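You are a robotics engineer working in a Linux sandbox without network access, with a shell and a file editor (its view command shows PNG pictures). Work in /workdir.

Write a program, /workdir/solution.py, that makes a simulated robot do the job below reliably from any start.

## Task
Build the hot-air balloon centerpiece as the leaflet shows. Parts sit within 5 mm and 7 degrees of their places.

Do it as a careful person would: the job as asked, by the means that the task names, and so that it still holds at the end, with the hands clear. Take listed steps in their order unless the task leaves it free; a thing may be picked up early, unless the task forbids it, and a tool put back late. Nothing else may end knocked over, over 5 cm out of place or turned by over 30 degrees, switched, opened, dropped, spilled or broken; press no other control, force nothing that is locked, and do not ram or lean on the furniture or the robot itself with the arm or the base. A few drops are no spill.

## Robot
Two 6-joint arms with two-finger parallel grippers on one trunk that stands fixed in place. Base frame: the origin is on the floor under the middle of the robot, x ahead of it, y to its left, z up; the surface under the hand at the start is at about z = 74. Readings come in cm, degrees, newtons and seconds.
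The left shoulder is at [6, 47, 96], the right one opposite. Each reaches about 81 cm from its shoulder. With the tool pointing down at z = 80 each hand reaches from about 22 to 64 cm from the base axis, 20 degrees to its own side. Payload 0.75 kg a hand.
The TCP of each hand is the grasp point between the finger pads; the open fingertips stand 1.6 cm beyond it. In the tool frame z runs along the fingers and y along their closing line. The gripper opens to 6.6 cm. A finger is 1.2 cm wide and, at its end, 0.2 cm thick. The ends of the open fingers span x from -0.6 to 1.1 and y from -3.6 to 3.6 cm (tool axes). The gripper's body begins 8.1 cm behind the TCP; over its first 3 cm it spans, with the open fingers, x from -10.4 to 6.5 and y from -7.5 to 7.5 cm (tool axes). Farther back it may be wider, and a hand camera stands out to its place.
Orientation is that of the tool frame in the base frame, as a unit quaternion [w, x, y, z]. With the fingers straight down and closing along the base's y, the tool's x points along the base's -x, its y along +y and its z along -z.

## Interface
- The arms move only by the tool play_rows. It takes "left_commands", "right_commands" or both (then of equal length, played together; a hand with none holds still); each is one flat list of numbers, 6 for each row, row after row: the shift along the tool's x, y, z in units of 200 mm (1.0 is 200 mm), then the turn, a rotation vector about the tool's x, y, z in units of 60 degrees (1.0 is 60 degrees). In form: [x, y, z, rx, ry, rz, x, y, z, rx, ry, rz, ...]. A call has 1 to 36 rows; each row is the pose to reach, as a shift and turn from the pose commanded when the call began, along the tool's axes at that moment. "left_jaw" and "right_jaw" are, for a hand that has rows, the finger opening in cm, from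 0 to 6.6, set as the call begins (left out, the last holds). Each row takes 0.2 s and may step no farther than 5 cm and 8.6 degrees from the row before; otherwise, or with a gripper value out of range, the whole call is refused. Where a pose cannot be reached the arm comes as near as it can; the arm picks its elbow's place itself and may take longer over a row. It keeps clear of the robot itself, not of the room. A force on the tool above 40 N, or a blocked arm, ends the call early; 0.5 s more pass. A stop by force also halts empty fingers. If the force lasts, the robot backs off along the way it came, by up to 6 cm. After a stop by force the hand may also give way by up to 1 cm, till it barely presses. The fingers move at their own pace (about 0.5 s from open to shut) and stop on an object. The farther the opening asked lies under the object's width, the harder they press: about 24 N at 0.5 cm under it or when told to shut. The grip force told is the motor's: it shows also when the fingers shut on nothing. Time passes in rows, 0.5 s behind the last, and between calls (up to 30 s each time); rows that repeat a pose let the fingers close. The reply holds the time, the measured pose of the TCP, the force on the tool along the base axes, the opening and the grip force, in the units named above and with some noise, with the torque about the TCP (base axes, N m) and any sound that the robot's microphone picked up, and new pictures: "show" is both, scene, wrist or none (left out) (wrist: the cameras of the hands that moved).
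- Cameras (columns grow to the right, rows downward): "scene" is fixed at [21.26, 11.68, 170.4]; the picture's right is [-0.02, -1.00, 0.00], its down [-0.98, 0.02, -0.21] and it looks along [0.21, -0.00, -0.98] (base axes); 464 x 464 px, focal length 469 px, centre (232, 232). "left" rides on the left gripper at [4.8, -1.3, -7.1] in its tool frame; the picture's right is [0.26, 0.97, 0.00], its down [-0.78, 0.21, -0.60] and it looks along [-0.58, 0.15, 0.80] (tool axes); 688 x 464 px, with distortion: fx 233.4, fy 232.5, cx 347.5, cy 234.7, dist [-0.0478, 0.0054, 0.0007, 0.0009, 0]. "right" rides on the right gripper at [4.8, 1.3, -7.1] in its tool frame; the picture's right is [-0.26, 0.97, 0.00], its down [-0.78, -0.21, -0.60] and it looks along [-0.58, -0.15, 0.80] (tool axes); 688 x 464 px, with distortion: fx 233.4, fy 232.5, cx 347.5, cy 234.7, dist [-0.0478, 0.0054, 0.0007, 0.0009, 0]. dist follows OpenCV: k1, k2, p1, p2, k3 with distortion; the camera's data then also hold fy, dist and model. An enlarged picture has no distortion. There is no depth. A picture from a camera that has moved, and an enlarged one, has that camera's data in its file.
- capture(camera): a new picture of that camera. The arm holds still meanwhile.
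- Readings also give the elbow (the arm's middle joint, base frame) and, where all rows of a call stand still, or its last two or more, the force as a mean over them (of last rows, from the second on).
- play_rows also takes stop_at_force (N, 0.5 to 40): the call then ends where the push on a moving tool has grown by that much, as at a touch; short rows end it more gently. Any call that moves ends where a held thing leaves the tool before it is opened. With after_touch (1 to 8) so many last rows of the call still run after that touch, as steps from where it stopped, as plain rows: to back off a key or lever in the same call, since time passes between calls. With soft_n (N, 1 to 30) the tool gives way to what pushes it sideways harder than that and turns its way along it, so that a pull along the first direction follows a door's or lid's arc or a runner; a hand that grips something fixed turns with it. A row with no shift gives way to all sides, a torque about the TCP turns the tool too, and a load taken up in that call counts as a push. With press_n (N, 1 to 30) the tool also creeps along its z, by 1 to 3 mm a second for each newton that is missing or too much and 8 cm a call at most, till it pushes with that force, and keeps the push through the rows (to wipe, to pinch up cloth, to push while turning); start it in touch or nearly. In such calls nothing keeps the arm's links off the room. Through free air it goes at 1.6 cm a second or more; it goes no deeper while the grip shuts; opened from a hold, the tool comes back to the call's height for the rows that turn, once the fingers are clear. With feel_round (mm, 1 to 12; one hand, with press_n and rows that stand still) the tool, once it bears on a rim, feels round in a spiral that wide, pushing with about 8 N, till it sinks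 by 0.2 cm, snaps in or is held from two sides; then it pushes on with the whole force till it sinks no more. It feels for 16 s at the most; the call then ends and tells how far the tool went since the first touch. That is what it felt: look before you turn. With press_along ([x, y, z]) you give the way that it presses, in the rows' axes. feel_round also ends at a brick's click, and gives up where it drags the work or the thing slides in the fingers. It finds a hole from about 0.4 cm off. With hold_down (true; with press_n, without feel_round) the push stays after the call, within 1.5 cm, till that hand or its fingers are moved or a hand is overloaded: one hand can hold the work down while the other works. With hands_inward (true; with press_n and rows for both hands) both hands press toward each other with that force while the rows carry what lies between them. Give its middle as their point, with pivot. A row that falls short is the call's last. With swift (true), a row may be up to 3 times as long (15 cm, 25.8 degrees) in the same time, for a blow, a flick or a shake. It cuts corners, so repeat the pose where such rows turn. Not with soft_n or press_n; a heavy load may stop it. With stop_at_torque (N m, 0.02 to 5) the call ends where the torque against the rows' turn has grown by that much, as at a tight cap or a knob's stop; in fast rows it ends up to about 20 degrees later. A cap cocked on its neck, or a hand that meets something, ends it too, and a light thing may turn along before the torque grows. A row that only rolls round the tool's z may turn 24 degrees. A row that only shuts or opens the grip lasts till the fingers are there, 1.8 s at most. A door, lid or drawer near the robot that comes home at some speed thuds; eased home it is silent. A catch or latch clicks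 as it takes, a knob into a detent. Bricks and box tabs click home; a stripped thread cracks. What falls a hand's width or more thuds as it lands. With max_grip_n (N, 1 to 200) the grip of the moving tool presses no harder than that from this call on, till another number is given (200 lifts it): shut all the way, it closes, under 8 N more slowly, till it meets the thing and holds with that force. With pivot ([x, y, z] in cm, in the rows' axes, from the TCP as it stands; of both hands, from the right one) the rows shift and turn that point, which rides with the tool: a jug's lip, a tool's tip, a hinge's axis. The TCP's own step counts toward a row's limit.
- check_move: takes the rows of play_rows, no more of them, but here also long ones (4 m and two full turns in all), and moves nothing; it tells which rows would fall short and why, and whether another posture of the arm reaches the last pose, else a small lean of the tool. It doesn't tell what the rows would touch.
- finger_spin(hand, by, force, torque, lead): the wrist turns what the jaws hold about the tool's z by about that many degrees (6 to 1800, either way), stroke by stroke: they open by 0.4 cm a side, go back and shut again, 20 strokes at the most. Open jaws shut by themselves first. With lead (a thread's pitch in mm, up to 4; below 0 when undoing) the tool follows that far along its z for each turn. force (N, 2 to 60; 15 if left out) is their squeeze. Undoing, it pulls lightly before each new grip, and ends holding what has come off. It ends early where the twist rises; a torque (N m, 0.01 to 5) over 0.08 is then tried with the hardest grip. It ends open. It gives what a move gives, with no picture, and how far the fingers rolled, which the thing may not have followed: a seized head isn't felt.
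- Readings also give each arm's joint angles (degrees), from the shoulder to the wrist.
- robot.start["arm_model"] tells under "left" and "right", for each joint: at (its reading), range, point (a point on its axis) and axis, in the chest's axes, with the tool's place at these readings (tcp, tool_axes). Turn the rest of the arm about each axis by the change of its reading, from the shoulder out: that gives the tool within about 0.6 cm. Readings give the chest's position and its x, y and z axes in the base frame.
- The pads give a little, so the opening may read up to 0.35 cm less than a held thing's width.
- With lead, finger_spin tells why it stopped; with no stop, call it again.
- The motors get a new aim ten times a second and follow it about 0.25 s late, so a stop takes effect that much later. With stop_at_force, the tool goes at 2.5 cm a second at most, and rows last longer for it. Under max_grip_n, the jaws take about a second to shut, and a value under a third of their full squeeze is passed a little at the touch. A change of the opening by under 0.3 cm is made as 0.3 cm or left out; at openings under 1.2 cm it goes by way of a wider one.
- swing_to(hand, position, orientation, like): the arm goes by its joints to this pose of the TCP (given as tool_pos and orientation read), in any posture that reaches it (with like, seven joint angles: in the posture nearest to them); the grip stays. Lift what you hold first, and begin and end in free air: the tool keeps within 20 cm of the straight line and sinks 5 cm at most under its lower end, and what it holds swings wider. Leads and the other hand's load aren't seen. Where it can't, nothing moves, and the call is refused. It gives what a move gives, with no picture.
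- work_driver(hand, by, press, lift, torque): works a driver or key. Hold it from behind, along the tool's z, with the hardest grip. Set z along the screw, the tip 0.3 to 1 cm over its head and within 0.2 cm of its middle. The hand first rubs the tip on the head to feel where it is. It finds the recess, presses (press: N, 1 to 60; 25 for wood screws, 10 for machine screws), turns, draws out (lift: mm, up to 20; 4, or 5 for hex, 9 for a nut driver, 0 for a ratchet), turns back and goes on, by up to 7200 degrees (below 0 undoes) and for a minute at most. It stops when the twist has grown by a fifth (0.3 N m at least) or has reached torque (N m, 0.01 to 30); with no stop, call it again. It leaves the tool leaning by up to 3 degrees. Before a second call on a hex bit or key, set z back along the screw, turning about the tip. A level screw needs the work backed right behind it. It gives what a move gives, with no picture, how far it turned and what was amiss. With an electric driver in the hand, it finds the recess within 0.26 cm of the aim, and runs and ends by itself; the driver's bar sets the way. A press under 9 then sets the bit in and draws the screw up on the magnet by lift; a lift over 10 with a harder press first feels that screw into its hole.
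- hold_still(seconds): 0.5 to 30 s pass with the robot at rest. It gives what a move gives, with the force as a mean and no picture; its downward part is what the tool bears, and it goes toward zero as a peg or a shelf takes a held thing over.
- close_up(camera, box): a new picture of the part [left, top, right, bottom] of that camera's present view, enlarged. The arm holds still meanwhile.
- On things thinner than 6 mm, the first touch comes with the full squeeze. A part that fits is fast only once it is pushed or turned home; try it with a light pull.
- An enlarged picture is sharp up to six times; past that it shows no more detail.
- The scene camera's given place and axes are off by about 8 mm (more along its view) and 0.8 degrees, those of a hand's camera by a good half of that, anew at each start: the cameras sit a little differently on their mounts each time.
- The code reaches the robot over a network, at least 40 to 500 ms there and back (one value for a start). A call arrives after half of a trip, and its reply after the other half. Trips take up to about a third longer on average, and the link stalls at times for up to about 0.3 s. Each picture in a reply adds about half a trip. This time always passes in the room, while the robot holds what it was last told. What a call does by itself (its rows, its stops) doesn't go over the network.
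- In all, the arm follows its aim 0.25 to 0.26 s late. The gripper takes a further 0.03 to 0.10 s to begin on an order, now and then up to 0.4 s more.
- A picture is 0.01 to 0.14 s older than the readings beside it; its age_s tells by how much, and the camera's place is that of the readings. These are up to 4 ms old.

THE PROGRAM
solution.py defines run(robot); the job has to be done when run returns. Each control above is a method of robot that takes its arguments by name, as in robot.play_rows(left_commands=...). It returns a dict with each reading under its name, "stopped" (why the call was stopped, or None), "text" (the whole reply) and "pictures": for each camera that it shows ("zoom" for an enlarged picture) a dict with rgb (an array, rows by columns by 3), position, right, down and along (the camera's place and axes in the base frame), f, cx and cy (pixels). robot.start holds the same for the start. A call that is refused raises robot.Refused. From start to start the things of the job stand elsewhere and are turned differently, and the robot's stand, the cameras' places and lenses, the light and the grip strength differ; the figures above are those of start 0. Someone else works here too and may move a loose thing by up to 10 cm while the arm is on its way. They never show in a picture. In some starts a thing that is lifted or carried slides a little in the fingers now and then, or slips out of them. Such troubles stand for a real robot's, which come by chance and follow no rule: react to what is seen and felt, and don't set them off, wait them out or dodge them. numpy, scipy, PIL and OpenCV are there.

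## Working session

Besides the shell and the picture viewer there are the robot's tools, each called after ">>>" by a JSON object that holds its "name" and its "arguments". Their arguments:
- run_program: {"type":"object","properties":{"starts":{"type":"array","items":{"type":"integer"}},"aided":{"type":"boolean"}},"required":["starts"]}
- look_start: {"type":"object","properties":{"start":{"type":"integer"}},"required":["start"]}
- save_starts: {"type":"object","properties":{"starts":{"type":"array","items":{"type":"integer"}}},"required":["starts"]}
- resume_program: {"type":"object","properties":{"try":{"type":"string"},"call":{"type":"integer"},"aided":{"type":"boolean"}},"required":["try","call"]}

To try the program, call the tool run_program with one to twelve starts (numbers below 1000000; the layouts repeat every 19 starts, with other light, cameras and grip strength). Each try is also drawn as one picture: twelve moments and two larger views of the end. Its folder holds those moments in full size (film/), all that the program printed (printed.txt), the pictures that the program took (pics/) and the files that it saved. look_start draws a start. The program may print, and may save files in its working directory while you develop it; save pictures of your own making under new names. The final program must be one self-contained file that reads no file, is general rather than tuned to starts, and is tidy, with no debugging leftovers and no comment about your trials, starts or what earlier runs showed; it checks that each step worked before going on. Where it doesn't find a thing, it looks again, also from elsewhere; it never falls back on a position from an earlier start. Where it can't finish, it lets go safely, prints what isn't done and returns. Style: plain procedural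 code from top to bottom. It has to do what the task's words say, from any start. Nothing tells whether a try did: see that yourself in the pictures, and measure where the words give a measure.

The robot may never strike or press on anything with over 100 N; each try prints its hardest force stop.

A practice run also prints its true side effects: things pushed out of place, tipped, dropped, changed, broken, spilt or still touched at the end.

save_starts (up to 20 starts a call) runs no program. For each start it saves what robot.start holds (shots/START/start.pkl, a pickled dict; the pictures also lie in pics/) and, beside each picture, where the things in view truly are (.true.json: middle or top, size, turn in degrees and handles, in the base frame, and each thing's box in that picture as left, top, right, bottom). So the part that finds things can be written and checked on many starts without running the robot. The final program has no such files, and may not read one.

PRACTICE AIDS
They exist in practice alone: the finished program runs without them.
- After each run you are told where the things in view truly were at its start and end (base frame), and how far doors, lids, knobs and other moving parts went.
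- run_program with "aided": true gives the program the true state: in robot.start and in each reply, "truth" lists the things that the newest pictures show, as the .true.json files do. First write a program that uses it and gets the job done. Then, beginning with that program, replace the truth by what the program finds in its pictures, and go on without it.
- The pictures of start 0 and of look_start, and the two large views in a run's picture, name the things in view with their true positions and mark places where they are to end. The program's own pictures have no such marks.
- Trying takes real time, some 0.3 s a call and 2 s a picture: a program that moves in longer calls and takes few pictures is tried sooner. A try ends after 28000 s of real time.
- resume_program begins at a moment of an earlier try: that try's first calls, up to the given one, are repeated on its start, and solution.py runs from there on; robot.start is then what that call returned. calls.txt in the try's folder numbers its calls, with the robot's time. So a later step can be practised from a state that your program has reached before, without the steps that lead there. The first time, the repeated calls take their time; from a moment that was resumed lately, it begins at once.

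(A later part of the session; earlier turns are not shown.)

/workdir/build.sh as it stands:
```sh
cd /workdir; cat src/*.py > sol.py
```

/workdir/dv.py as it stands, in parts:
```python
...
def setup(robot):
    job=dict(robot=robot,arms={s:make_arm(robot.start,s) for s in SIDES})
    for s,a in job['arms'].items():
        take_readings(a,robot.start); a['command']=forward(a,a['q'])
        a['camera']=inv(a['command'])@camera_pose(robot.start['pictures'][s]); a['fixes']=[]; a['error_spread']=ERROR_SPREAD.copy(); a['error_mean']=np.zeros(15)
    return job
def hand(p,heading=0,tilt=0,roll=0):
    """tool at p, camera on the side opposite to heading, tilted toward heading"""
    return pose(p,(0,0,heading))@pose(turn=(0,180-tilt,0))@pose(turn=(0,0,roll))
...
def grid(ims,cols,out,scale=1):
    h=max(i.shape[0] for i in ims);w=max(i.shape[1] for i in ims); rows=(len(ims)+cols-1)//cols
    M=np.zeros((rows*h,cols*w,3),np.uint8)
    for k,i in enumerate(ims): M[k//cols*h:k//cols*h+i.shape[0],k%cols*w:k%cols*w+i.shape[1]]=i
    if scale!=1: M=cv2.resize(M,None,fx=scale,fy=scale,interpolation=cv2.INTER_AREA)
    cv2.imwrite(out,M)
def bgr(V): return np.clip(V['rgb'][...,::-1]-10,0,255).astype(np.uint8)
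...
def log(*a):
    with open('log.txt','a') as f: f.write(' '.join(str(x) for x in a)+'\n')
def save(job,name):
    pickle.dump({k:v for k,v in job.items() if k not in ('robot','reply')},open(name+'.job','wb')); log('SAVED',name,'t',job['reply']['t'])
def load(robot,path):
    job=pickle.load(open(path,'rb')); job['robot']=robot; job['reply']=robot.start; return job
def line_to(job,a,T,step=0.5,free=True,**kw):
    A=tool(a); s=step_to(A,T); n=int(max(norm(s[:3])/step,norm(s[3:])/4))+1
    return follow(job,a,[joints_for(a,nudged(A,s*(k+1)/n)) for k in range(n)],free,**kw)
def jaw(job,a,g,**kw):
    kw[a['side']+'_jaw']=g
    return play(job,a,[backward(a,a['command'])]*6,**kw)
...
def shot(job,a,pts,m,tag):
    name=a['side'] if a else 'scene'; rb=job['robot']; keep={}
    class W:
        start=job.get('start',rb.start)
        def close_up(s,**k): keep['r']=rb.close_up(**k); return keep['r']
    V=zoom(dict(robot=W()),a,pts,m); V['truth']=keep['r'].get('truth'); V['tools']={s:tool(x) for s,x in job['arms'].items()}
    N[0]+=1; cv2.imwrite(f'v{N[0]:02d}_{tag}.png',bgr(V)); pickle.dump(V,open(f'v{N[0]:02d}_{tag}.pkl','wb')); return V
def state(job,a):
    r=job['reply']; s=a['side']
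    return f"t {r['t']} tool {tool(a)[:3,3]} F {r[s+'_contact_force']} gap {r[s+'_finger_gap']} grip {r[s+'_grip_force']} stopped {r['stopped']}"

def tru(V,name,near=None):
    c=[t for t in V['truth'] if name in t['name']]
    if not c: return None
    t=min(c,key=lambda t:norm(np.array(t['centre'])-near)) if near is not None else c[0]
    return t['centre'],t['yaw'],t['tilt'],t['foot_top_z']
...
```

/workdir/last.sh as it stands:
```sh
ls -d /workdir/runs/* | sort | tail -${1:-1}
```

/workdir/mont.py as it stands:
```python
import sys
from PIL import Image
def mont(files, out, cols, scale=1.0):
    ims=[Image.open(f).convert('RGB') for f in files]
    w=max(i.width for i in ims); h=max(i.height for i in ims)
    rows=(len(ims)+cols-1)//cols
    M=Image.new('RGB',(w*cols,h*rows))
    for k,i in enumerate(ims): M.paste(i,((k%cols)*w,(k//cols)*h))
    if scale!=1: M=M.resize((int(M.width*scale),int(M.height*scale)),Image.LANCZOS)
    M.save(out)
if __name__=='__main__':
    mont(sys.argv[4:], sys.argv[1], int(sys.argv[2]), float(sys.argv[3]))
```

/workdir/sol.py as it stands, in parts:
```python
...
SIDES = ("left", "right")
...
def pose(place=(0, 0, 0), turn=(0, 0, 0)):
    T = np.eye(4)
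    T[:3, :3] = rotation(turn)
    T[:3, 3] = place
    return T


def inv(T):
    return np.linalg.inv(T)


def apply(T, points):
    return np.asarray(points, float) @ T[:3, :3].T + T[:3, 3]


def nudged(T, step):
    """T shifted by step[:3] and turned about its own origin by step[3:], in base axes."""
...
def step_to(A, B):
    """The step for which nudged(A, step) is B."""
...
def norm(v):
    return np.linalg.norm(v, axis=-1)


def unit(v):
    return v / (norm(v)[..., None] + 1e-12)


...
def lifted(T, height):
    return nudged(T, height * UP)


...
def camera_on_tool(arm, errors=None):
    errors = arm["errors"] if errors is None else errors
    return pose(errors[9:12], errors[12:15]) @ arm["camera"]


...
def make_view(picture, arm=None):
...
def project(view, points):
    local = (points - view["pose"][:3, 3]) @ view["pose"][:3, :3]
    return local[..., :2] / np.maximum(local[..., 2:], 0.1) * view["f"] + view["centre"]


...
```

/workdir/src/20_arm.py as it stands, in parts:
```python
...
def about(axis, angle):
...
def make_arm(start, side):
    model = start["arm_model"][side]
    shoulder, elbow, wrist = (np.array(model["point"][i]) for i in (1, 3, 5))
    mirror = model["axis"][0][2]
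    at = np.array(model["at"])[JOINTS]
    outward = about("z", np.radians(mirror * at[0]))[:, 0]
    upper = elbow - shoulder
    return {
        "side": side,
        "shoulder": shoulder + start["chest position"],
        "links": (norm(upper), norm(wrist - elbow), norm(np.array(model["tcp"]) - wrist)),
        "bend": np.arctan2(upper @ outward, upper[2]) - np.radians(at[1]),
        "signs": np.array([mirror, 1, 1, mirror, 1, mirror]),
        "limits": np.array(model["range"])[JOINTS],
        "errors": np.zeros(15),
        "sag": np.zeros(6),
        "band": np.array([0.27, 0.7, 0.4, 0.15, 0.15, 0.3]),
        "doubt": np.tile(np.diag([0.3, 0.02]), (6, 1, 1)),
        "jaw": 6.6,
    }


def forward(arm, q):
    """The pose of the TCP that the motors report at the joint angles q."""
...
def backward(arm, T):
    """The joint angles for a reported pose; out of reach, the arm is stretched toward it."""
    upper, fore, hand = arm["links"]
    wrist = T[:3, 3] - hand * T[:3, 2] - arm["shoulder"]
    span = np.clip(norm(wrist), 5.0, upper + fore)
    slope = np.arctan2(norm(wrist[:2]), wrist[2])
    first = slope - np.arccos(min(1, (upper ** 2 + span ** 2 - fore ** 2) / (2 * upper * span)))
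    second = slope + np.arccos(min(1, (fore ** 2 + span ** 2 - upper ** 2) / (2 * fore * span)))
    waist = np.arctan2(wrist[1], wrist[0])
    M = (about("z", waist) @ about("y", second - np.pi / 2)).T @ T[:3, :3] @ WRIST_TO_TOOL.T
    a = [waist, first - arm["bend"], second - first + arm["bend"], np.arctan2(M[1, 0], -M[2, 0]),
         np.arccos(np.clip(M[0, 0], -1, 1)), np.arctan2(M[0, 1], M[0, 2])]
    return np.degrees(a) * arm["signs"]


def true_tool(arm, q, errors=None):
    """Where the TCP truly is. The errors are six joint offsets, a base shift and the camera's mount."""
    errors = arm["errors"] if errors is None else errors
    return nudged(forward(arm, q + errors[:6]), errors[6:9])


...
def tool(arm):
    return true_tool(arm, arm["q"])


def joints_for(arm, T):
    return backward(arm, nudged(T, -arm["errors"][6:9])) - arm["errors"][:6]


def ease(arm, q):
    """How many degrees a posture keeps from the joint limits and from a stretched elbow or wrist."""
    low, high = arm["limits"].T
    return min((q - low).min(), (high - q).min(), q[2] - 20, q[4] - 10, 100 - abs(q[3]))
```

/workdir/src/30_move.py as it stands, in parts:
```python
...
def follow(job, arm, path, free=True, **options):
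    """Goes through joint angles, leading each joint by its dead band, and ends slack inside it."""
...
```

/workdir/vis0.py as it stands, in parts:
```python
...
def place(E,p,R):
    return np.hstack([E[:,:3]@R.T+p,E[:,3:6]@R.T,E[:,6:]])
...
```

View /workdir/tmp/a.png

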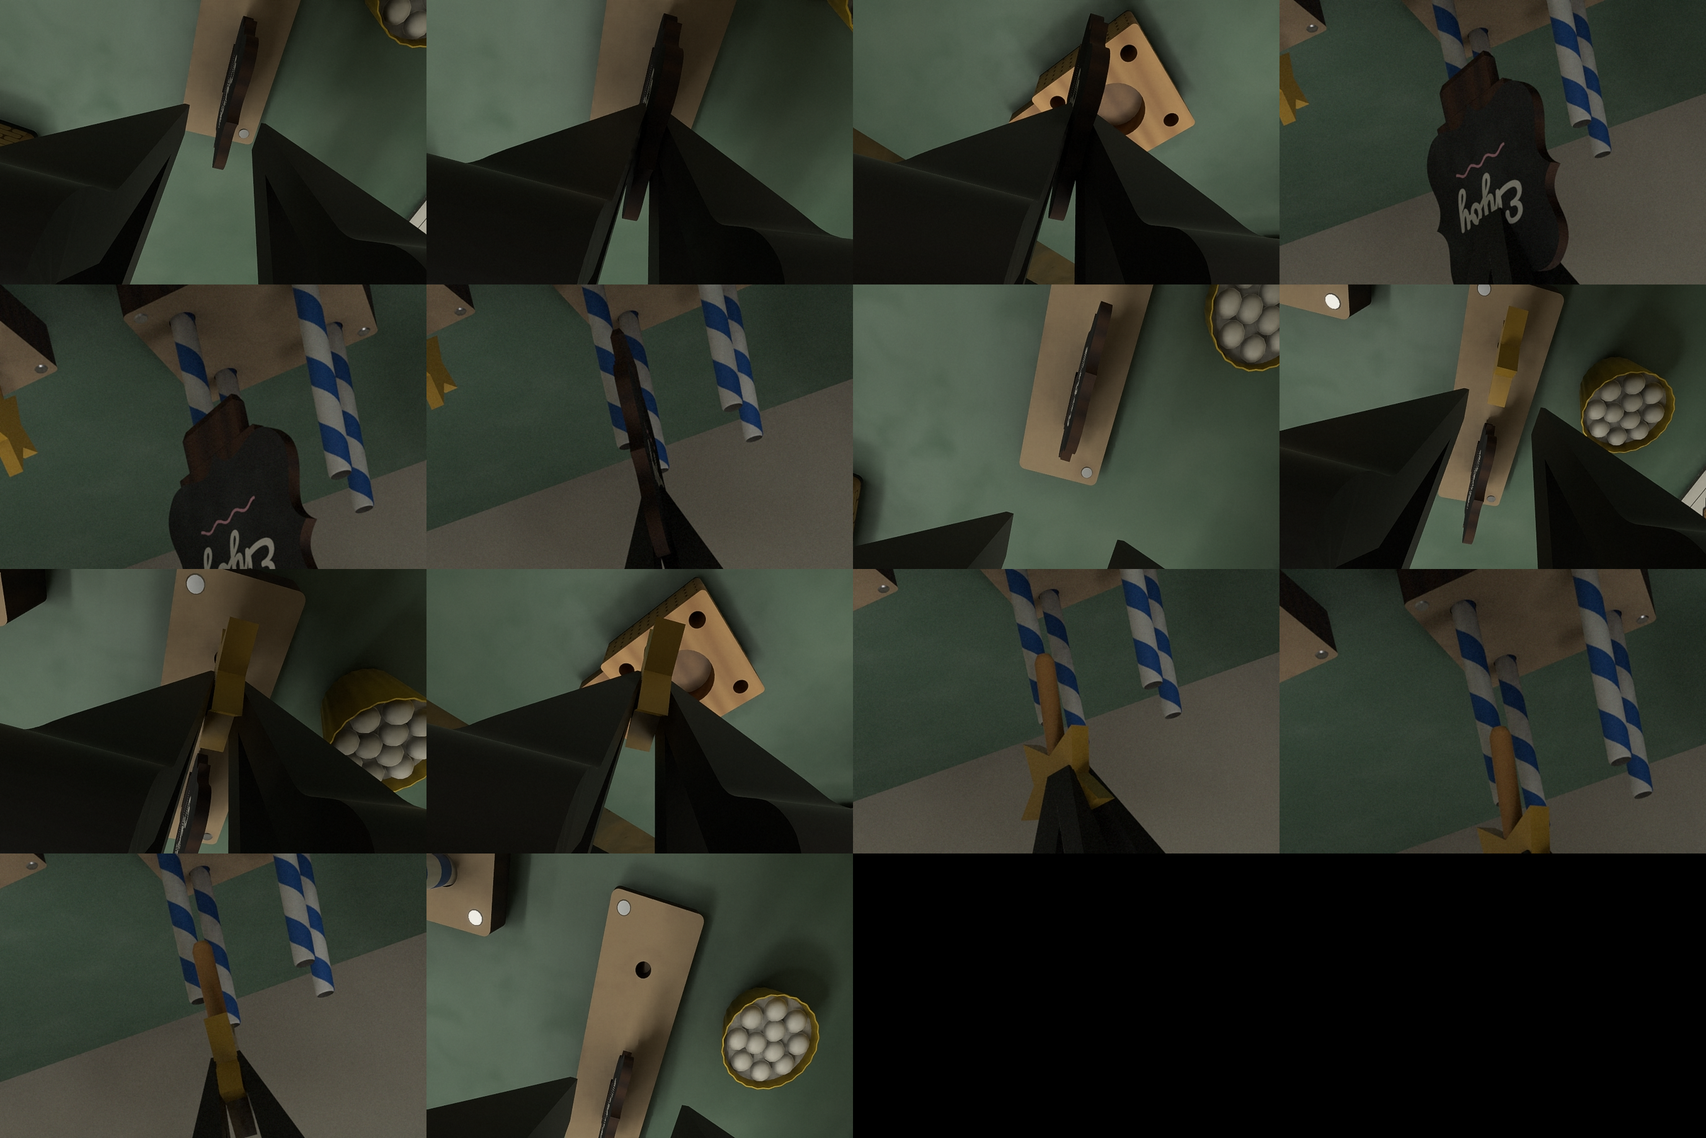

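View /workdir/tmp/b.png

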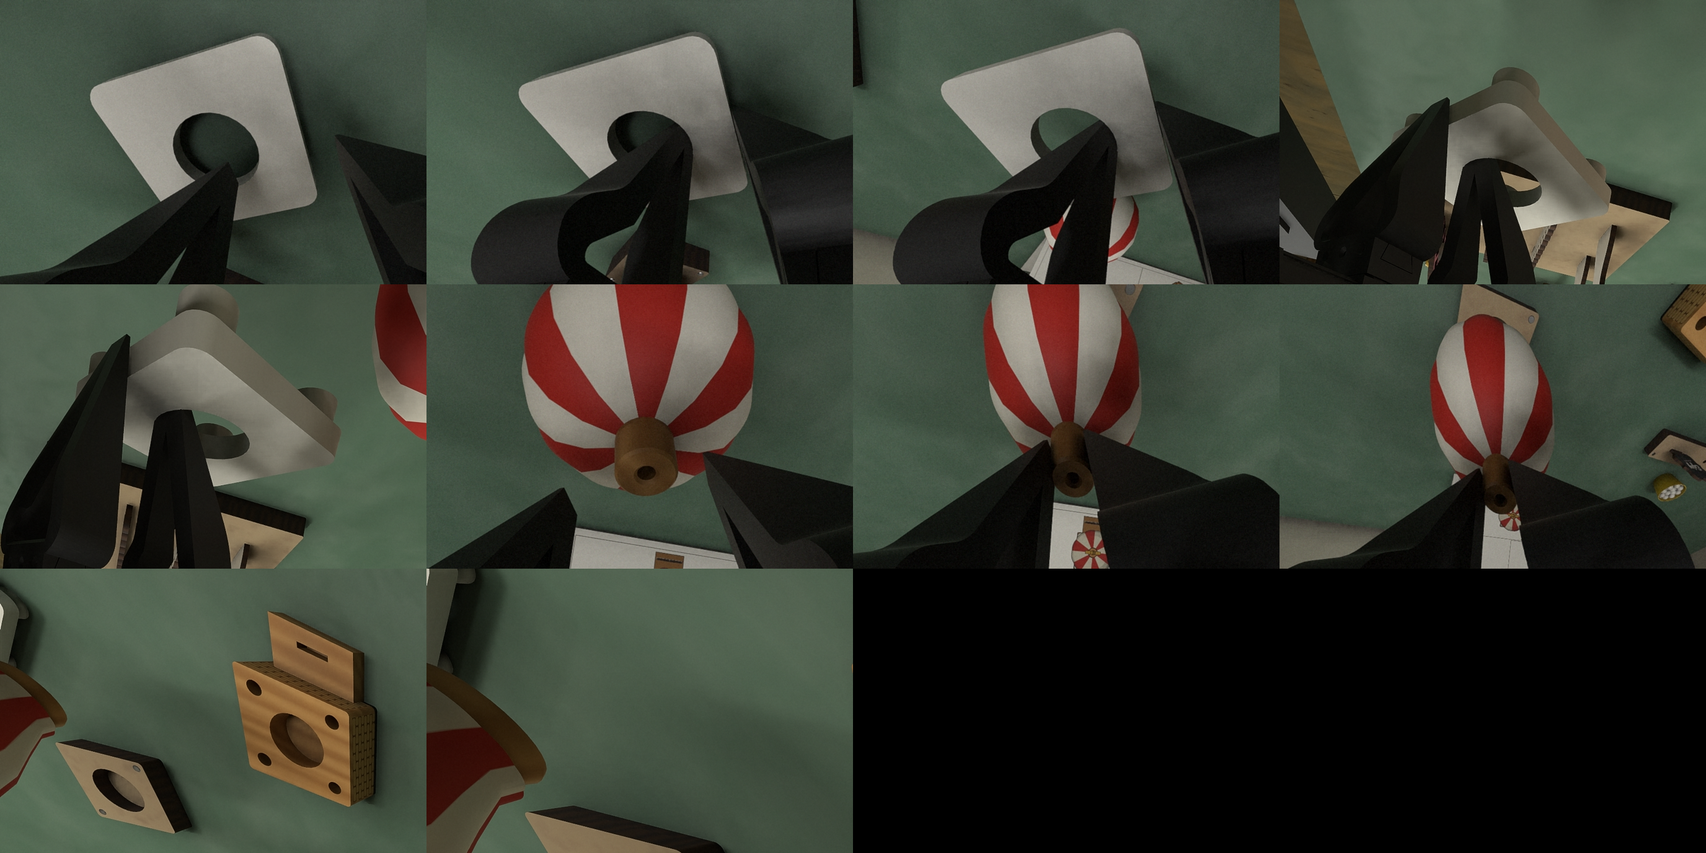

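```bash
cd /workdir; python3 - <<'E'
import json,glob
for s in range(19):
    d={}
    for f in glob.glob(f'/workdir/shots/{s}/pics/*.true.json'):
        T=json.load(open(f)); T=T if isinstance(T,list) else T['things']
        for t in T:
            if 'leaflet' in t['name']: d[tuple(t['centre'])]=(t['size'],t['yaw'],t.get('tilt'))
    print(s,d)
E
python3 mont.py tmp/a.png 5 0.72 $(for s in $(seq 0 18); do ls shots/$s/pics/*scene.png; done); python3 -c "
import pickle;s=pickle.load(open('shots/0/start.pkl','rb'));print(s['arm_model']['left']['range'])"
```

```text
0 {}
1 {(71.0, -0.3, 87.3): ([42.0, 19.3, 26.5], -91.0, 0)}
2 {(74.0, 11.3, 87.3): ([42.0, 19.3, 26.5], -93.0, 0)}
3 {(75.7, 10.6, 87.3): ([42.0, 19.3, 26.5], -74.0, 0)}
4 {(72.9, 3.0, 87.3): ([42.0, 19.3, 26.5], -93.0, 0)}
5 {}
6 {(69.2, 15.5, 87.3): ([42.0, 19.3, 26.5], -104.0, 0)}
7 {}
8 {}
9 {(73.5, 12.0, 87.3): ([42.0, 19.3, 26.5], -93.0, 0)}
10 {(70.7, 9.4, 87.3): ([42.0, 19.3, 26.5], -107.0, 0)}
11 {(69.1, 1.5, 87.3): ([42.0, 19.3, 26.5], -85.0, 0)}
12 {(70.5, 9.4, 87.3): ([42.0, 19.3, 26.5], -76.0, 0)}
13 {(74.1, 0.4, 87.3): ([42.0, 19.3, 26.5], -86.0, 0)}
14 {(66.5, 2.4, 87.3): ([42.0, 19.3, 26.5], -84.0, 0)}
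15 {(68.9, -4.9, 87.3): ([42.0, 19.3, 26.5], -91.0, 0)}
16 {}
17 {}
18 {}
[[-175.0, 175.0], [-104.0, 70.0], [0.0, 0.0], [2.0, 178.0], [-175.0, 175.0], [-105.0, 126.0], [-175.0, 175.0]]
```

View /workdir/tmp/a.png

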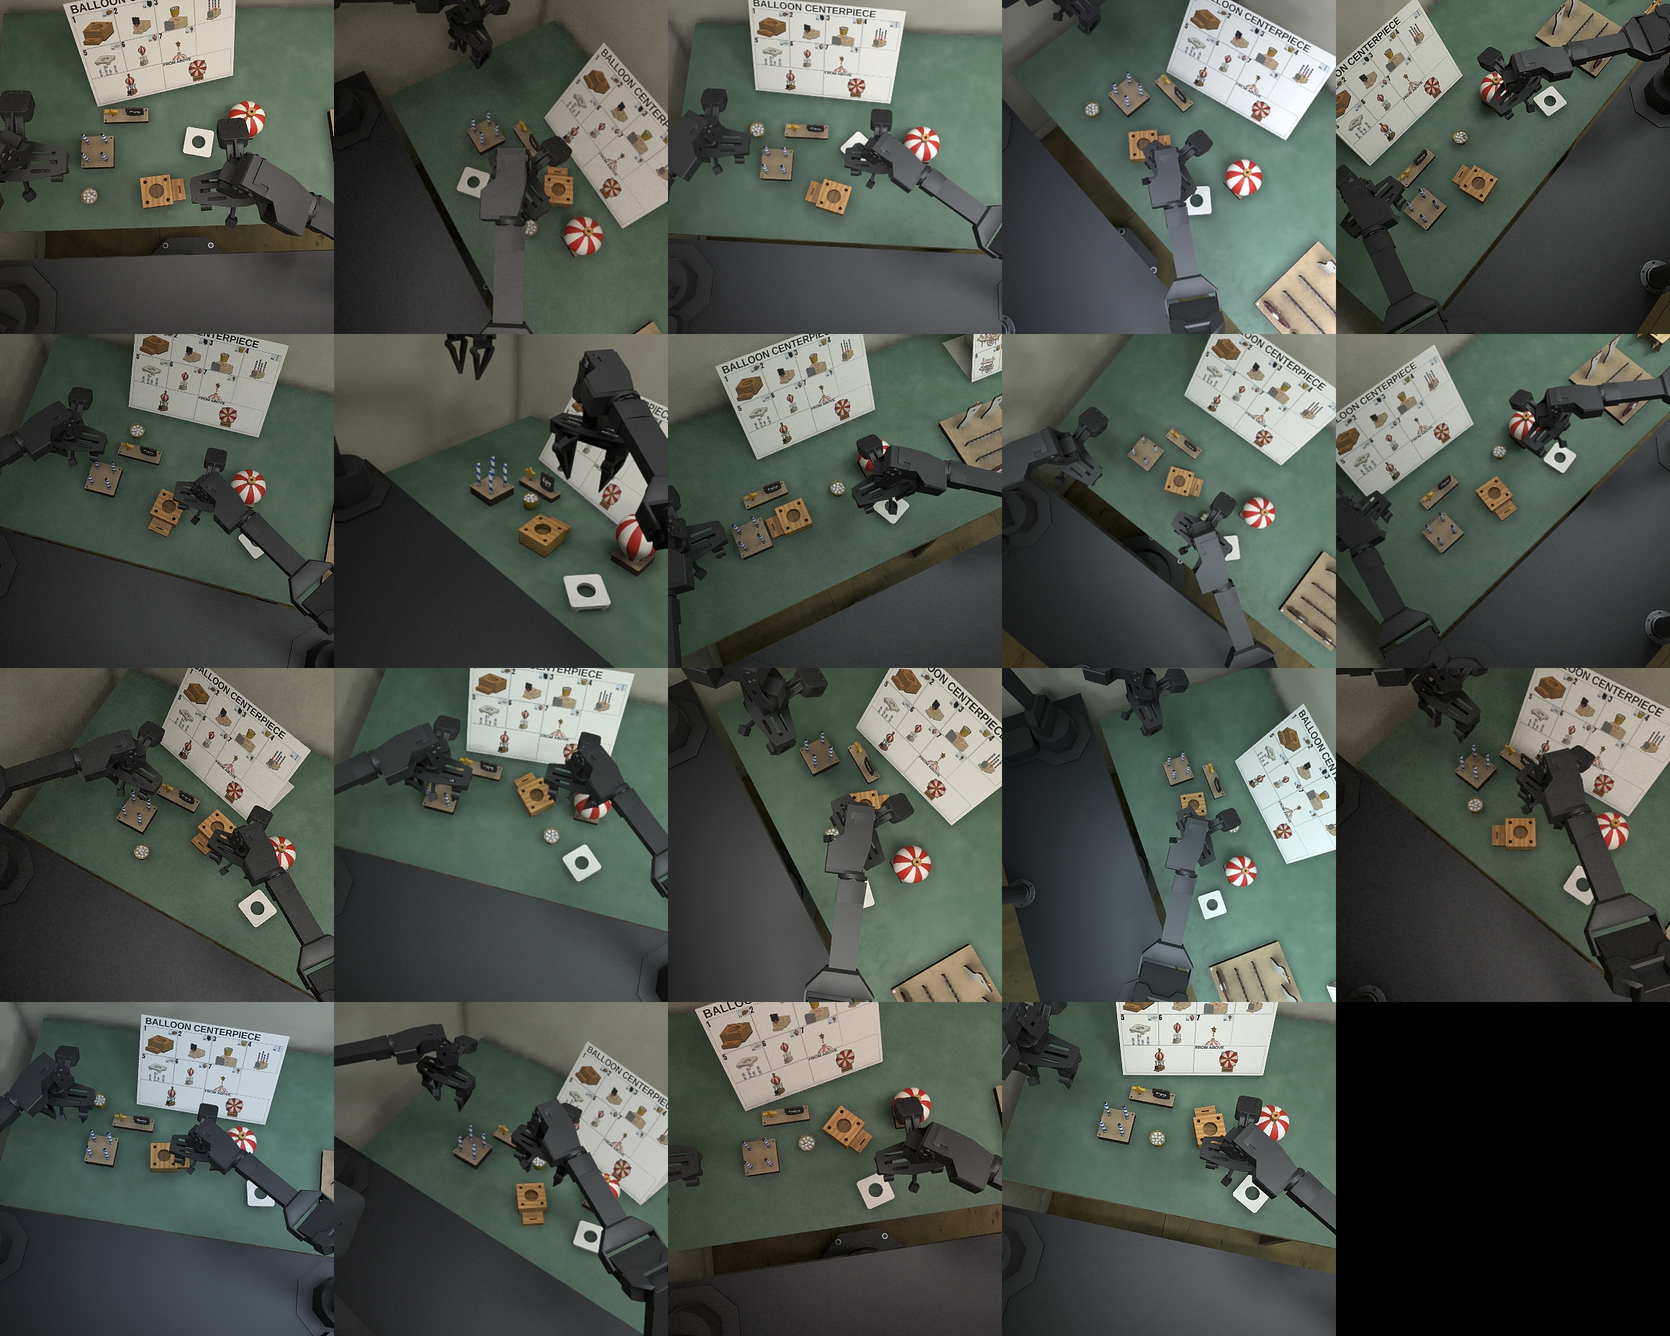

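```bash
cd /workdir; cat > src/35_room.py <<'E'

# ---------------------------------------------------------------- keeping clear
# The arms are covered with balls (x, y, z, radius). A thing is covered with upright blocks
# (middle, half sizes, corner radius) in its own frame.

FINGER_BALLS = np.array([(0.3 + way * x, y, z, r) for way in (1, -1) for x, y, z, r in [
    (0.28, 0.15, 1.3, 0.28), (0.45, 0.33, 0.7, 0.38), (0.65, 0.55, -0.1, 0.52), (0.85, 0.85, -1.2, 0.75),
    (1.15, 1.25, -2.7, 1.05), (1.55, 1.7, -4.8, 1.45), (1.5, 1.8, -7.0, 1.6)]])
BODY_BALLS = np.array([(x, y, -9.8, 2.1) for x in (-1.3, 1.3) for y in (-6, -3, 0, 3, 6)] + [
    (4.9, -1.2, -8.0, 1.7), (4.9, 1.2, -8.0, 1.7), (-4.5, 0, -11, 2.9), (-8, -1.2, -11, 2.9), (-8, 1.2, -11, 2.9),
    (-7.5, 0, -14, 3.2), (0, 0, -13.5, 4.0), (0, 0, -17, 4.0), (0, 0, -20.5, 4.0)])


def hand_balls(gap):
    finger = FINGER_BALLS + (0, gap / 2, 0, 0)
    return np.vstack([finger, finger * (1, -1, 1, 1), BODY_BALLS])


def thing_balls(thing):
    a = np.arange(12) * np.pi / 6 + np.pi / 4
    outward = np.c_[np.cos(a), np.sin(a)]
    return np.array([(*(block[:2] + np.sign(way) * (block[3:5] - block[6]) + way * block[6]), z, 0.2)
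                     for block in thing["blocks"] for way in outward
                     for z in block[2] + block[5] * np.linspace(-1, 1, int(block[5]) + 2)])


def moved_balls(T, balls):
    return np.c_[apply(T, balls[:, :3]), balls[:, 3]]


def arm_balls(arm, q, gap, load=None):
    T, a = true_tool(arm, q), np.radians(q * arm["signs"])
    wrist = apply(T, (0, 0, -arm["links"][2]))
    elbow = arm["shoulder"] + about("z", a[0]) @ about("y", a[1] + arm["bend"])[:, 2] * arm["links"][0]
    links = np.vstack([np.linspace(wrist, elbow, 7)[1:], np.linspace(elbow, arm["shoulder"], 5)[1:-1]])
    own = hand_balls(gap) if load is None else np.vstack([hand_balls(gap), load])
    return np.vstack([moved_balls(T, own), np.c_[links, [3.5, 3.5, 3.5, 4, 5.5, 6, 5.5, 5.5, 5.5]]])


def distances(things, points):
    """How far points lie from the nearest of these things; below zero is inside."""
    least = np.full(points.shape[:-1], 99.0)
    for thing in things:
        blocks = thing["blocks"]
        out = np.abs(apply(inv(thing["pose"]), points)[..., None, :] - blocks[:, :3]) - blocks[:, 3:6]
        flat = out[..., :2] + blocks[:, 6:]
        out = np.stack([norm(np.maximum(flat, 0)) + np.minimum(flat.max(-1), 0) - blocks[:, 6], out[..., 2]], -1)
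        least = np.minimum(least, (norm(np.maximum(out, 0)) + np.minimum(out.max(-1), 0)).min(-1))
    return least


def standing(job, *but):
    """The things that no hand holds."""
    skip = [arm["load"] for arm in job["arms"].values()] + list(but)
    return [thing for thing in job["things"].values() if not any(thing is other for other in skip)]


def other_arm(job, arm):
    return job["arms"][SIDES[arm["side"] == SIDES[0]]]


def load_balls(arm):
    return moved_balls(arm["grip"], thing_balls(arm["load"])) if arm["load"] else None


def room(job, arm, postures, gap=None, but=(), laden=True):
    """For each posture, how far the arm and its load keep from everything else."""
    load = load_balls(arm) if laden else None
    balls = np.array([arm_balls(arm, q, arm["gap"] if gap is None else gap, load) for q in postures])
    least = (distances(standing(job, *but) + job["room"], balls[..., :3]) - balls[..., 3]).min(1)
    other = other_arm(job, arm)
    theirs = arm_balls(other, other["q"], other["gap"], load_balls(other))
    apart = norm(balls[:, :, None, :3] - theirs[:, :3]) - balls[:, :, None, 3] - theirs[:, 3]
    return np.minimum(least, apart.min((1, 2)) - 1.5)


def in_sight(eye, points, balls, things):
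    """Which of the points the eye sees past these balls and things."""
    rays, length = unit(points - eye), norm(points - eye)
    balls = balls[norm(balls[:, :3] - eye) > balls[:, 3] + 0.3]
    along = np.clip(rays @ (balls[:, :3] - eye).T, 0, length[:, None] - 0.3)
    free = (norm(eye + rays[:, None] * along[..., None] - balls[:, :3]) > balls[:, 3]).all(1)
    back = np.minimum(np.cumsum(np.linspace(0.3, 0.8, 36)), length[:, None])
    return free & (distances(things, points[:, None] - rays[:, None] * back[..., None]) > -0.03).all(1)


def all_balls(job):
    return np.vstack([arm_balls(arm, arm["q"], arm["gap"]) for arm in job["arms"].values()])


def in_steps(corners, size):
    """A way through joint space in steps of at most this many degrees, easing in and out of each leg."""
    path = []
    for a, b in zip(corners, corners[1:]):
        count = int(np.abs((b - a) * (1, 1, 1, 0.6, 0.6, 0.4)).max() / size * 1.3) + 1
        along = np.arange(1, count + 1) / count
        path += [a + (b - a) * s for s in along - np.sin(2 * np.pi * along) / (8 * np.pi)]
    return path


def travel(job, arm, goal, **options):
    """Goes to a posture by the simplest way that keeps clear. Tells whether it got there."""
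    start, gap = arm["q"], max(arm["gap"], options.get(arm["side"] + "_jaw", 0))
    ends = room(job, arm, [start, goal], gap)
    heights = (0, 3, 6, 10, 15, 21)
    ways = sorted(((up, down, back) for up in heights for down in heights for back in (0, 10, 20)),
                  key=lambda way: way[0] + way[1] + 1.5 * way[2])
    best = (-9.0, None)
    for up, down, back in ways:
        corners = [start, joints_for(arm, lifted(tool(arm), up)), joints_for(arm, lifted(true_tool(arm, goal), down)), goal]
        if back:
            T = true_tool(arm, (corners[1] + corners[2]) / 2)
            corners.insert(2, joints_for(arm, nudged(T, back * unit((arm["shoulder"] - T[:3, 3]) * (1, 1, 0)))))
        if min(ease(arm, q) for q in corners[1:-1]) < min(-5, ease(arm, start)):
            continue
        corners = [start] + [b for a, b in zip(corners, corners[1:-1]) if np.abs(b - a).max() > 0.1] + [goal]
        path = in_steps(corners, 2.0)
        places = np.array([forward(arm, q)[:3, 3] for q in path])
        wanted = np.min([ends[0] + 0.3 * norm(places - forward(arm, start)[:3, 3]) - 0.2, 2.0 + 0 * places[:, 0],
                         ends[1] + 0.3 * norm(places - places[-1]) - 0.2], 0)
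        best = max(best, ((room(job, arm, path, gap) - wanted).min(), corners), key=lambda each: each[0])
        if best[0] >= 0:
            break
    if best[0] < -0.7:
        return False
    return not follow(job, arm, in_steps(best[1], 2.5 if arm["load"] else 4.0), **options)
E
python3 - <<'E'
s=open('/workdir/src/20_arm.py').read()
s=s.replace('''        "jaw": 6.6,\n''','''        "load": None,\n''')
s=s.replace("span = np.clip(norm(wrist), 5.0, upper + fore)","span = np.clip(norm(wrist), 5.0, upper + fore - 0.07)")
s=s.replace("q[2] - 20, q[4] - 10, 100 - abs(q[3]))","q[2] - 20, q[4] - 10, 125 - abs(q[3]))")
open('/workdir/src/20_arm.py','w').write(s)
E
sh build.sh; cat > tmp/v4.py <<'E'
import sys,glob; sys.path.insert(0,'/workdir')
from dv import *
def circles(V,B,gain=1.6,s=1):
    im=np.clip(bgr(V)*gain,0,255).astype(np.uint8).copy(); im=cv2.resize(im,None,fx=s,fy=s); ov=im.copy()
    for b in B:
        d=apply(inv(V['pose']),b[:3])[2]
        if d<3: continue
        u=project(V,b[:3]); cv2.circle(ov,tuple(int(v*s) for v in u),int(s*b[3]*V['f']/d),(0,255,255),1,cv2.LINE_AA)
    return cv2.addWeighted(im,.6,ov,.4,0)
ims=[]
out=pickle.load(open('runs/009_start14/out.pkl','rb'))
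for V,g in zip(out['other'],(6.6,0,6.6,0)): ims.append(circles(V,moved_balls(V['tools']['left'],hand_balls(g)),2.5))
for s in (0,6,12,16):
    st=pickle.load(open(f'shots/{s}/start.pkl','rb'))
    class R: start=st
    job=setup(R); V=make_view(st['pictures']['scene']); ims.append(circles(V,all_balls(job),1.5,1.4))
grid(ims,4,'tmp/a.png',0.72)
E
python3 tmp/v4.py
```

```text
(no output)
```

View /workdir/tmp/a.png

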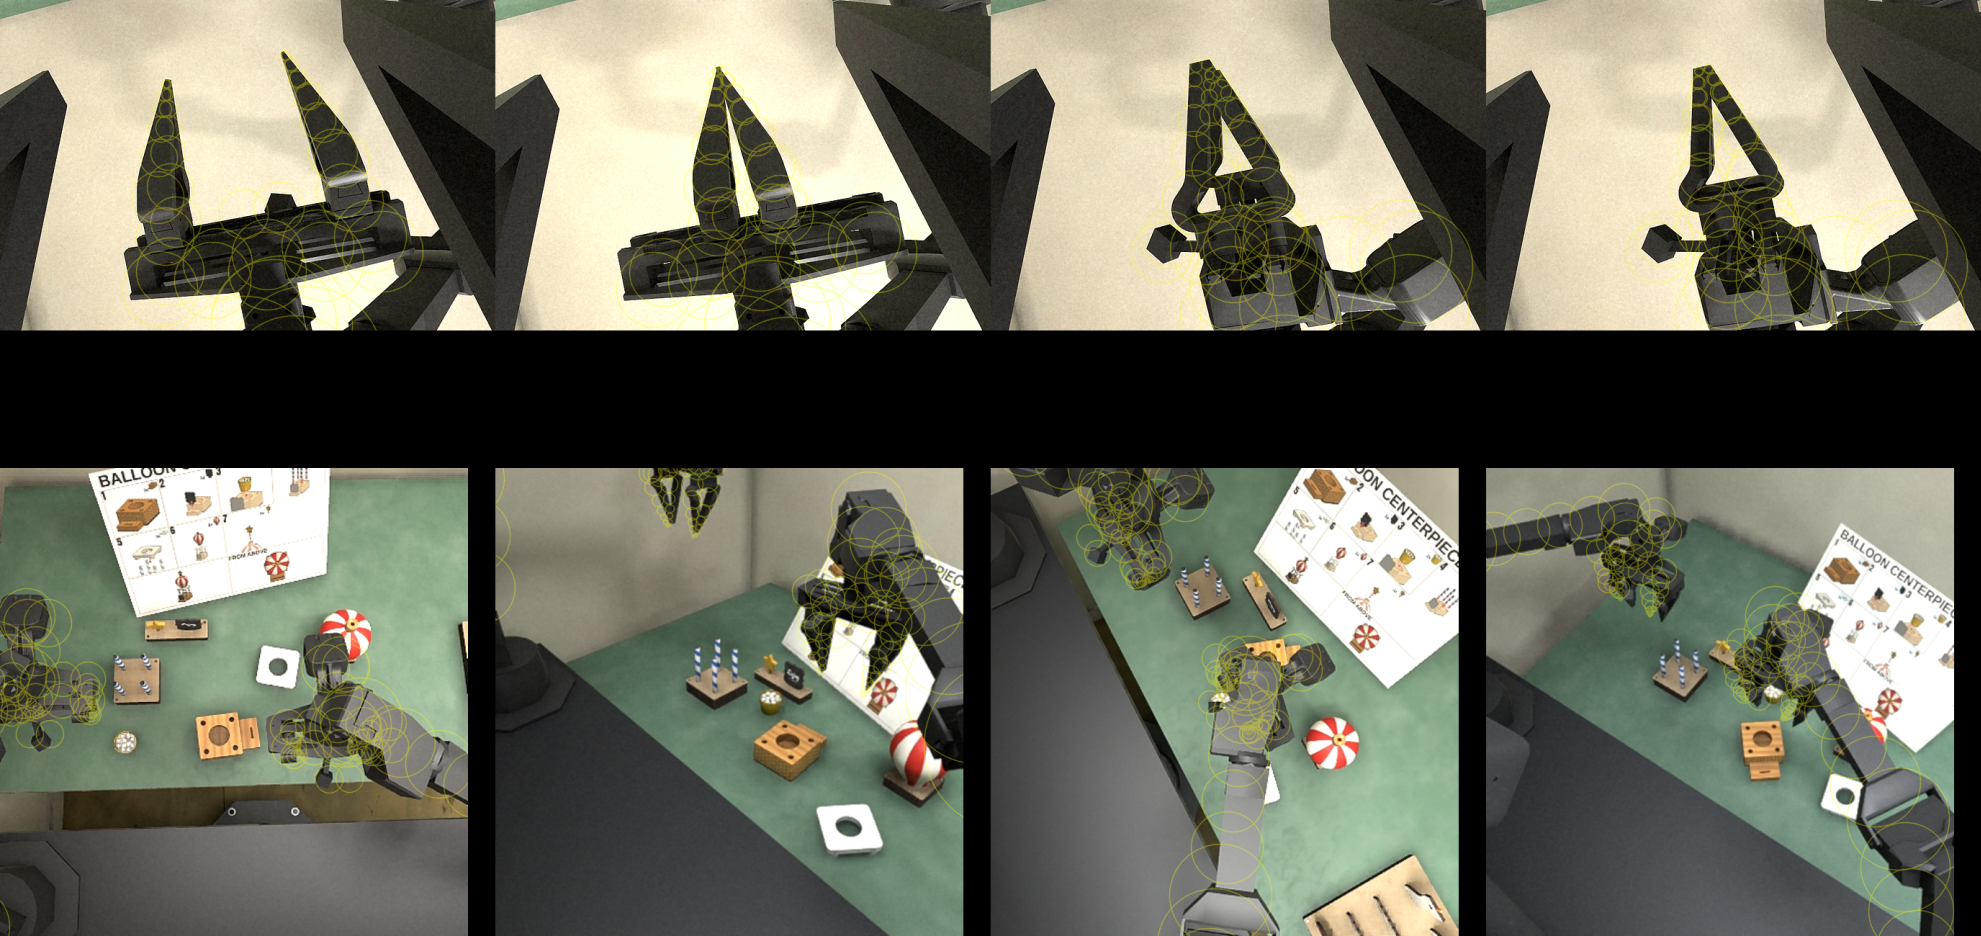

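```bash
cd /workdir; python3 - <<'E'
s=open('src/35_room.py').read()
s=s.replace("(-7.5, 0, -14, 3.2), (0, 0, -13.5, 4.0)","(-6, 0, -14.5, 3.0), (-10, 0, -13.5, 3.3), (0, 0, -13.5, 4.0)").replace("[3.5, 3.5, 3.5, 4, 5.5, 6, 5.5, 5.5, 5.5]","[4.5, 3.5, 3.5, 4.5, 6, 6, 5.5, 5.5, 5.5]")
s+='''

def bearing(arm, place):
    return np.degrees(np.arctan2(place[1] - arm["shoulder"][1], place[0] - arm["shoulder"][0]))


def pointing(place, heading, slant=0.0, roll=0.0):
    """A frame whose z points down, slanted toward a heading, and whose x points away from that heading."""
    T = pose(place)
    T[:3, :3] = about("z", np.radians(heading)) @ about("y", np.radians(180 - slant)) @ about("z", np.radians(roll))
    return T


def aim_camera(job, arm, points, heading, slant, distance, roll=0.0, but=()):
    """Brings a hand's camera to where it sees some points well, as near the asked viewpoint as can be."""
    middle, camera = (points.min(0) + points.max(0)) / 2, camera_on_tool(arm)
    options = sorted((abs(turn) / 30 + abs(lean) / 12 + (far - 1) * 4 + abs(spin) / 60 + aside / 60, turn, lean, far, spin, aside)
                     for turn in (0, 15, -15, 30, -30, 50, -50, 75, -75) for lean in (0, 10, -10, 22, 36)
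                     for far in (1, 1.25, 1.6) for spin in (0, 30, -30, 60, -60, 90, -90, 180) for aside in (9, 20, 33))
    other, rated = other_arm(job, arm), []
    theirs = arm_balls(other, other["q"], other["gap"])
    for cost, turn, lean, far, spin, aside in options:
        if len(rated) > 3 and cost > min(rated, key=lambda each: each[0])[0]:
            break
        T = pointing(middle, heading + turn, slant + lean, roll + spin) @ pose((0, 0, -distance * far), (0, aside, 0))
        T = T @ pose(-camera[:3, 3])
        q = joints_for(arm, T)
        if ease(arm, q) < 3 or room(job, arm, [q])[0] < 2.0:
            continue
        local = apply(inv(T @ camera), points)
        framed = (np.abs(local[:, :2]) < local[:, 2:] * (1.2, 0.85)).all(1)
        seen = in_sight((T @ camera)[:3, 3], points, np.vstack([theirs, arm_balls(arm, q, arm["gap"])]), standing(job, *but))
        rated.append((cost + 10 * (1 - np.mean(framed & seen)), q))
    return any(travel(job, arm, q) for _, q in sorted(rated, key=lambda each: each[0])[:4])
'''
open('src/35_room.py','w').write(s)
s=open('dv.py').read()
s+='''
def blk(*rows): return np.array(rows,float)
BL=dict(basket=blk((0,0,-2,4.1,4.1,2,0.4),(0,-5.95,-3.2,3,1.85,0.8,0.1)),collar=blk((0,0,0.9,4,4,0.9,1)),cup=blk((0,0,1.7,2.2,2.2,1.7,2.2)),
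 straw=blk((0,0,4.8,.5,.5,4.8,.5)),board=blk((0,0,3.2,2.7,.2,3.2,0)),star=blk((0,0,2.8,1.9,.35,2.8,0)),balloon=blk((0,0,6,5,5,6,5),(0,0,12.5,.8,.8,.7,.8)),
 s1=blk((0,0,-1,4.6,4.6,1,0)),s2=blk((0,0,-1,6.3,2,1,0)))
def devworld(job):
    st=job['start']['truth']; job['things']={}
    for a in job['arms'].values(): a['load']=None
    def add(n,k,T): job['things'][n]=dict(name=n,blocks=BL[k],pose=T)
    k=0
    for t in st:
        T=pose(t['centre'][:2]+[t['foot_top_z'][0]],(0,0,t['yaw'])); n=t['name']
        if 'basket' in n: add('basket','basket',T@pose((0,1.85,4)))
        elif 'straw' in n: add(f'straw{k}','straw',T); k+=1
        else:
            for key,kind in (('collar','collar'),('mint cup','cup'),('chalk','board'),('star t','star'),('paper bal','balloon')):
                if key in n: add(kind,kind,T)
    job['room']=[dict(pose=np.eye(4),blocks=blk((40,0,64,60,100,10,0),(0,0,60,18,70,25,0),(50,-70,80,30,29,12,0))),dict(pose=pose((60,0,74),(0,30,0)),blocks=blk((10,0,15,10,40,15,0)))]
'''
open('dv.py','w').write(s)
E
sh build.sh; cat > solution.py <<'E'
import sys; sys.path.insert(0,'/workdir')
from dv import *
def run(robot):
    job=load(robot,'/workdir/runs/010_start5/cal.job'); L,R=job['arms']['left'],job['arms']['right']; B=job['B']; devworld(job); th=job['things']; log(list(th))
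    def settle(a,T):
        line_to(job,a,T); line_to(job,a,T); log('  err',step_to(T,tool(a)))
    def go(a,T,**k): log('travel',travel(job,a,joints_for(a,T),**k))
    def view(a,c,r,head,slant,d,tag,but=()):
        P=np.array(c)+r*0.6*np.vstack([np.eye(3),-np.eye(3)]); ok=aim_camera(job,a,P,head,slant,d,but=but); V=shot(job,a,[c],r,tag); log(tag,ok,a['q'],V['pose'][:3,2])
    def grab(a,name,f):
        jaw(job,a,0,max_grip_n=f); log(state(job,a)); a['load']=th[name]; a['grip']=inv(tool(a))@th[name]['pose']
    go(L,hand((30,30,104)))
    view(R,(48,-17.5,87.5),2.5,35,10,11,'knob',[th['balloon']]); view(R,(48,-17.5,87.5),2.5,35,55,12,'knob',[th['balloon']]); view(R,(48,-17.5,77),5,20,65,18,'bstand',[th['balloon']])
    G=hand((48,-17.5,86.7),35,15)@pose((-0.3,0,-1.55))
    go(R,G@pose((0,0,-5)),right_jaw=4.0); settle(R,G@pose((0,0,-3))); settle(R,G); grab(R,'balloon',25); G0=tool(R)
    line_to(job,R,lifted(G0,9),free=False); go(R,hand((36,-6,106),50,15)); T=tool(R)@R['grip']; c=T[:3,3]
    view(L,c+[0,0,1],3,-70,88,15,'neck'); shot(job,L,[c+[0,0,6.6]],7,'whole'); view(L,c+[0,0,1],3,-70,110,15,'neck'); view(L,c+[0,0,1],3,-70,65,15,'neck')
    view(L,(48,-17.5,76),4,-60,45,25,'bstand',[th['balloon']])
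    go(L,hand((30,30,104)))
    go(R,lifted(G0,6)); settle(R,lifted(G0,2)); line_to(job,R,G0,0.2,free=False); log(state(job,R)); jaw(job,R,4.0); R['load']=None; line_to(job,R,G0@pose((0,0,-5))); V=shot(job,R,[(48,-17.5,86)],5,'back'); log(tru(V,'paper'))
    C=th['collar']['pose']@pose((0,0,1.8),(0,0,180)); G=C@hand((0,2.93,0.35))@pose((-0.3,0,0))
    go(R,lifted(G,6),right_jaw=3.6); settle(R,lifted(G,3.5)); settle(R,G); grab(R,'collar',25); G0=tool(R)
    line_to(job,R,lifted(G0,12),free=False); go(R,hand((34,-6,98),70,65)); T=tool(R)@R['grip']; c=T[:3,3]; log(T)
    view(L,c,6,-85,60,15,'under'); view(L,c,6,-95,85,15,'under'); shot(job,L,[apply(T,(2.8,2.8,0))],2,'socket'); shot(job,L,[apply(T,(-2.8,-2.8,0))],2,'socket'); shot(job,R,[c],6,'own')
    save(job,'end')
E
echo
```

```text
(no output)
```

>>> {"name": "resume_program", "arguments": {"try": "runs/010_start5", "call": 37, "aided": true}}

```text
start 5: the program ran to its end; ended at 287 s after 49 calls; force stops 0; side effects: balloon collar is still touched; picture: runs/016_start5/film.png
truly, at the start (base frame, cm): wooden balloon basket middle [35.8, 3.2, 76.0], turned -99.0 degrees; yellow mint cup middle [58.8, 18.6, 75.7], turned 1.0 degrees; wide blue straw middle [38.9, 26.6, 79.4], turned -90.0 degrees; wide blue straw middle [44.1, 26.6, 79.4], turned -90.0 degrees; wide blue straw middle [38.9, 21.4, 79.4], turned -90.0 degrees; wide blue straw middle [44.1, 21.4, 79.4], turned -90.0 degrees; white balloon collar middle [35.2, -24.0, 74.9], turned -129.0 degrees; striped paper balloon middle [48.0, -17.5, 81.3], turned -90.0 degrees; gold star topper middle [52.5, 19.8, 77.4], turned -90.0 degrees; small chalkboard middle [52.5, 13.2, 77.9], turned -90.0 degrees
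truly, at the end (base frame, cm): wooden balloon basket middle [35.8, 3.2, 76.0], turned -99.0 degrees; yellow mint cup middle [58.8, 18.6, 75.7], turned 1.0 degrees; wide blue straw middle [38.9, 26.6, 79.4], turned -90.0 degrees; wide blue straw middle [44.1, 26.6, 79.4], turned -90.0 degrees; wide blue straw middle [38.9, 21.4, 79.4], turned -90.0 degrees; wide blue straw middle [44.1, 21.4, 79.4], turned -90.0 degrees; white balloon collar middle [37.0, -6.1, 97.1], turned -109.0 degrees; striped paper balloon middle [41.5, -6.8, 78.6], turned 64.0 degrees; gold star topper middle [52.5, 19.8, 77.4], turned -90.0 degrees; small chalkboard middle [52.5, 13.2, 77.9], turned -90.0 degrees; leaflet middle [77.1, 3.2, 87.3], turned -89.0 degrees
```

```bash
cd /workdir; d=$(sh last.sh); cut -c1-210 $d/log.txt; python3 mont.py tmp/a.png 4 0.66 $(ls $d/v*.png)
```

```text
['basket', 'cup', 'straw0', 'straw1', 'straw2', 'straw3', 'collar', 'balloon', 'star', 'board']
travel True
knob True [31.74 43.13 51.71  2.33 88.14 -1.89] [ 0.57  0.22 -0.79]
knob True [ 37.21  12.17 113.48 -50.17  19.61  64.47] [ 0.97  0.19 -0.14]
bstand True [ 38.67  19.5  124.15 -59.99  14.77  78.25] [ 0.92  0.18 -0.36]
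travel True
  err [ 0.01 -0.25 -0.06 -0.28  0.26 -0.36]
  err [-0.08 -0.17 -0.12 -0.33  0.32 -0.2 ]
t 158.2 tool [ 47.82 -17.74  88.16] F [-2.1, -1.4, 0.0] gap 1.29 grip 25.9 stopped None
travel True
neck True [  50.49   11.68  116.27   93.89   16.91 -109.62] [ 0.49 -0.87  0.02]
neck True [  39.01   28.96  115.58  121.77   55.73 -153.52] [ 0.25 -0.89  0.39]
neck True [ 52.15  11.53 104.72  26.66  28.59 -41.27] [ 0.48 -0.85 -0.22]
bstand True [ 37.46  44.49  58.3   44.65  56.34 -75.55] [ 0.16 -0.98 -0.13]
travel True
travel True
  err [-0.15 -0.06 -0.16 -0.18  0.29  0.25]
t 236.1 tool [ 48.22 -17.43  89.27] F [-0.9, 1.3, 6.6] gap 1.27 grip 25.0 stopped None
([41.5, -6.8, 78.6], 64.0, 63, [69.9, 87.3])
travel True
  err [ 0.    0.03  0.09  0.03 -0.07  0.27]
  err [ 0.12  0.01  0.06  0.01 -0.02 -0.09]
t 256.7 tool [ 33.3  -21.89  76.25] F [-1.4, -1.2, 0.7] gap 2.05 grip 23.0 stopped None
travel True
[[-0.14  0.94 -0.31 37.32]
 [-0.4  -0.34 -0.85 -5.3 ]
 [-0.91 -0.    0.42 96.59]
 [ 0.    0.    0.    1.  ]]
under True [ 43.61  13.24  88.55  45.44  47.86 -68.15] [ 0.24 -0.97 -0.06]
under True [ 38.44  35.09  68.76  53.76  68.7  -93.46] [-0.19 -0.98 -0.04]
SAVED end t 284.9
```

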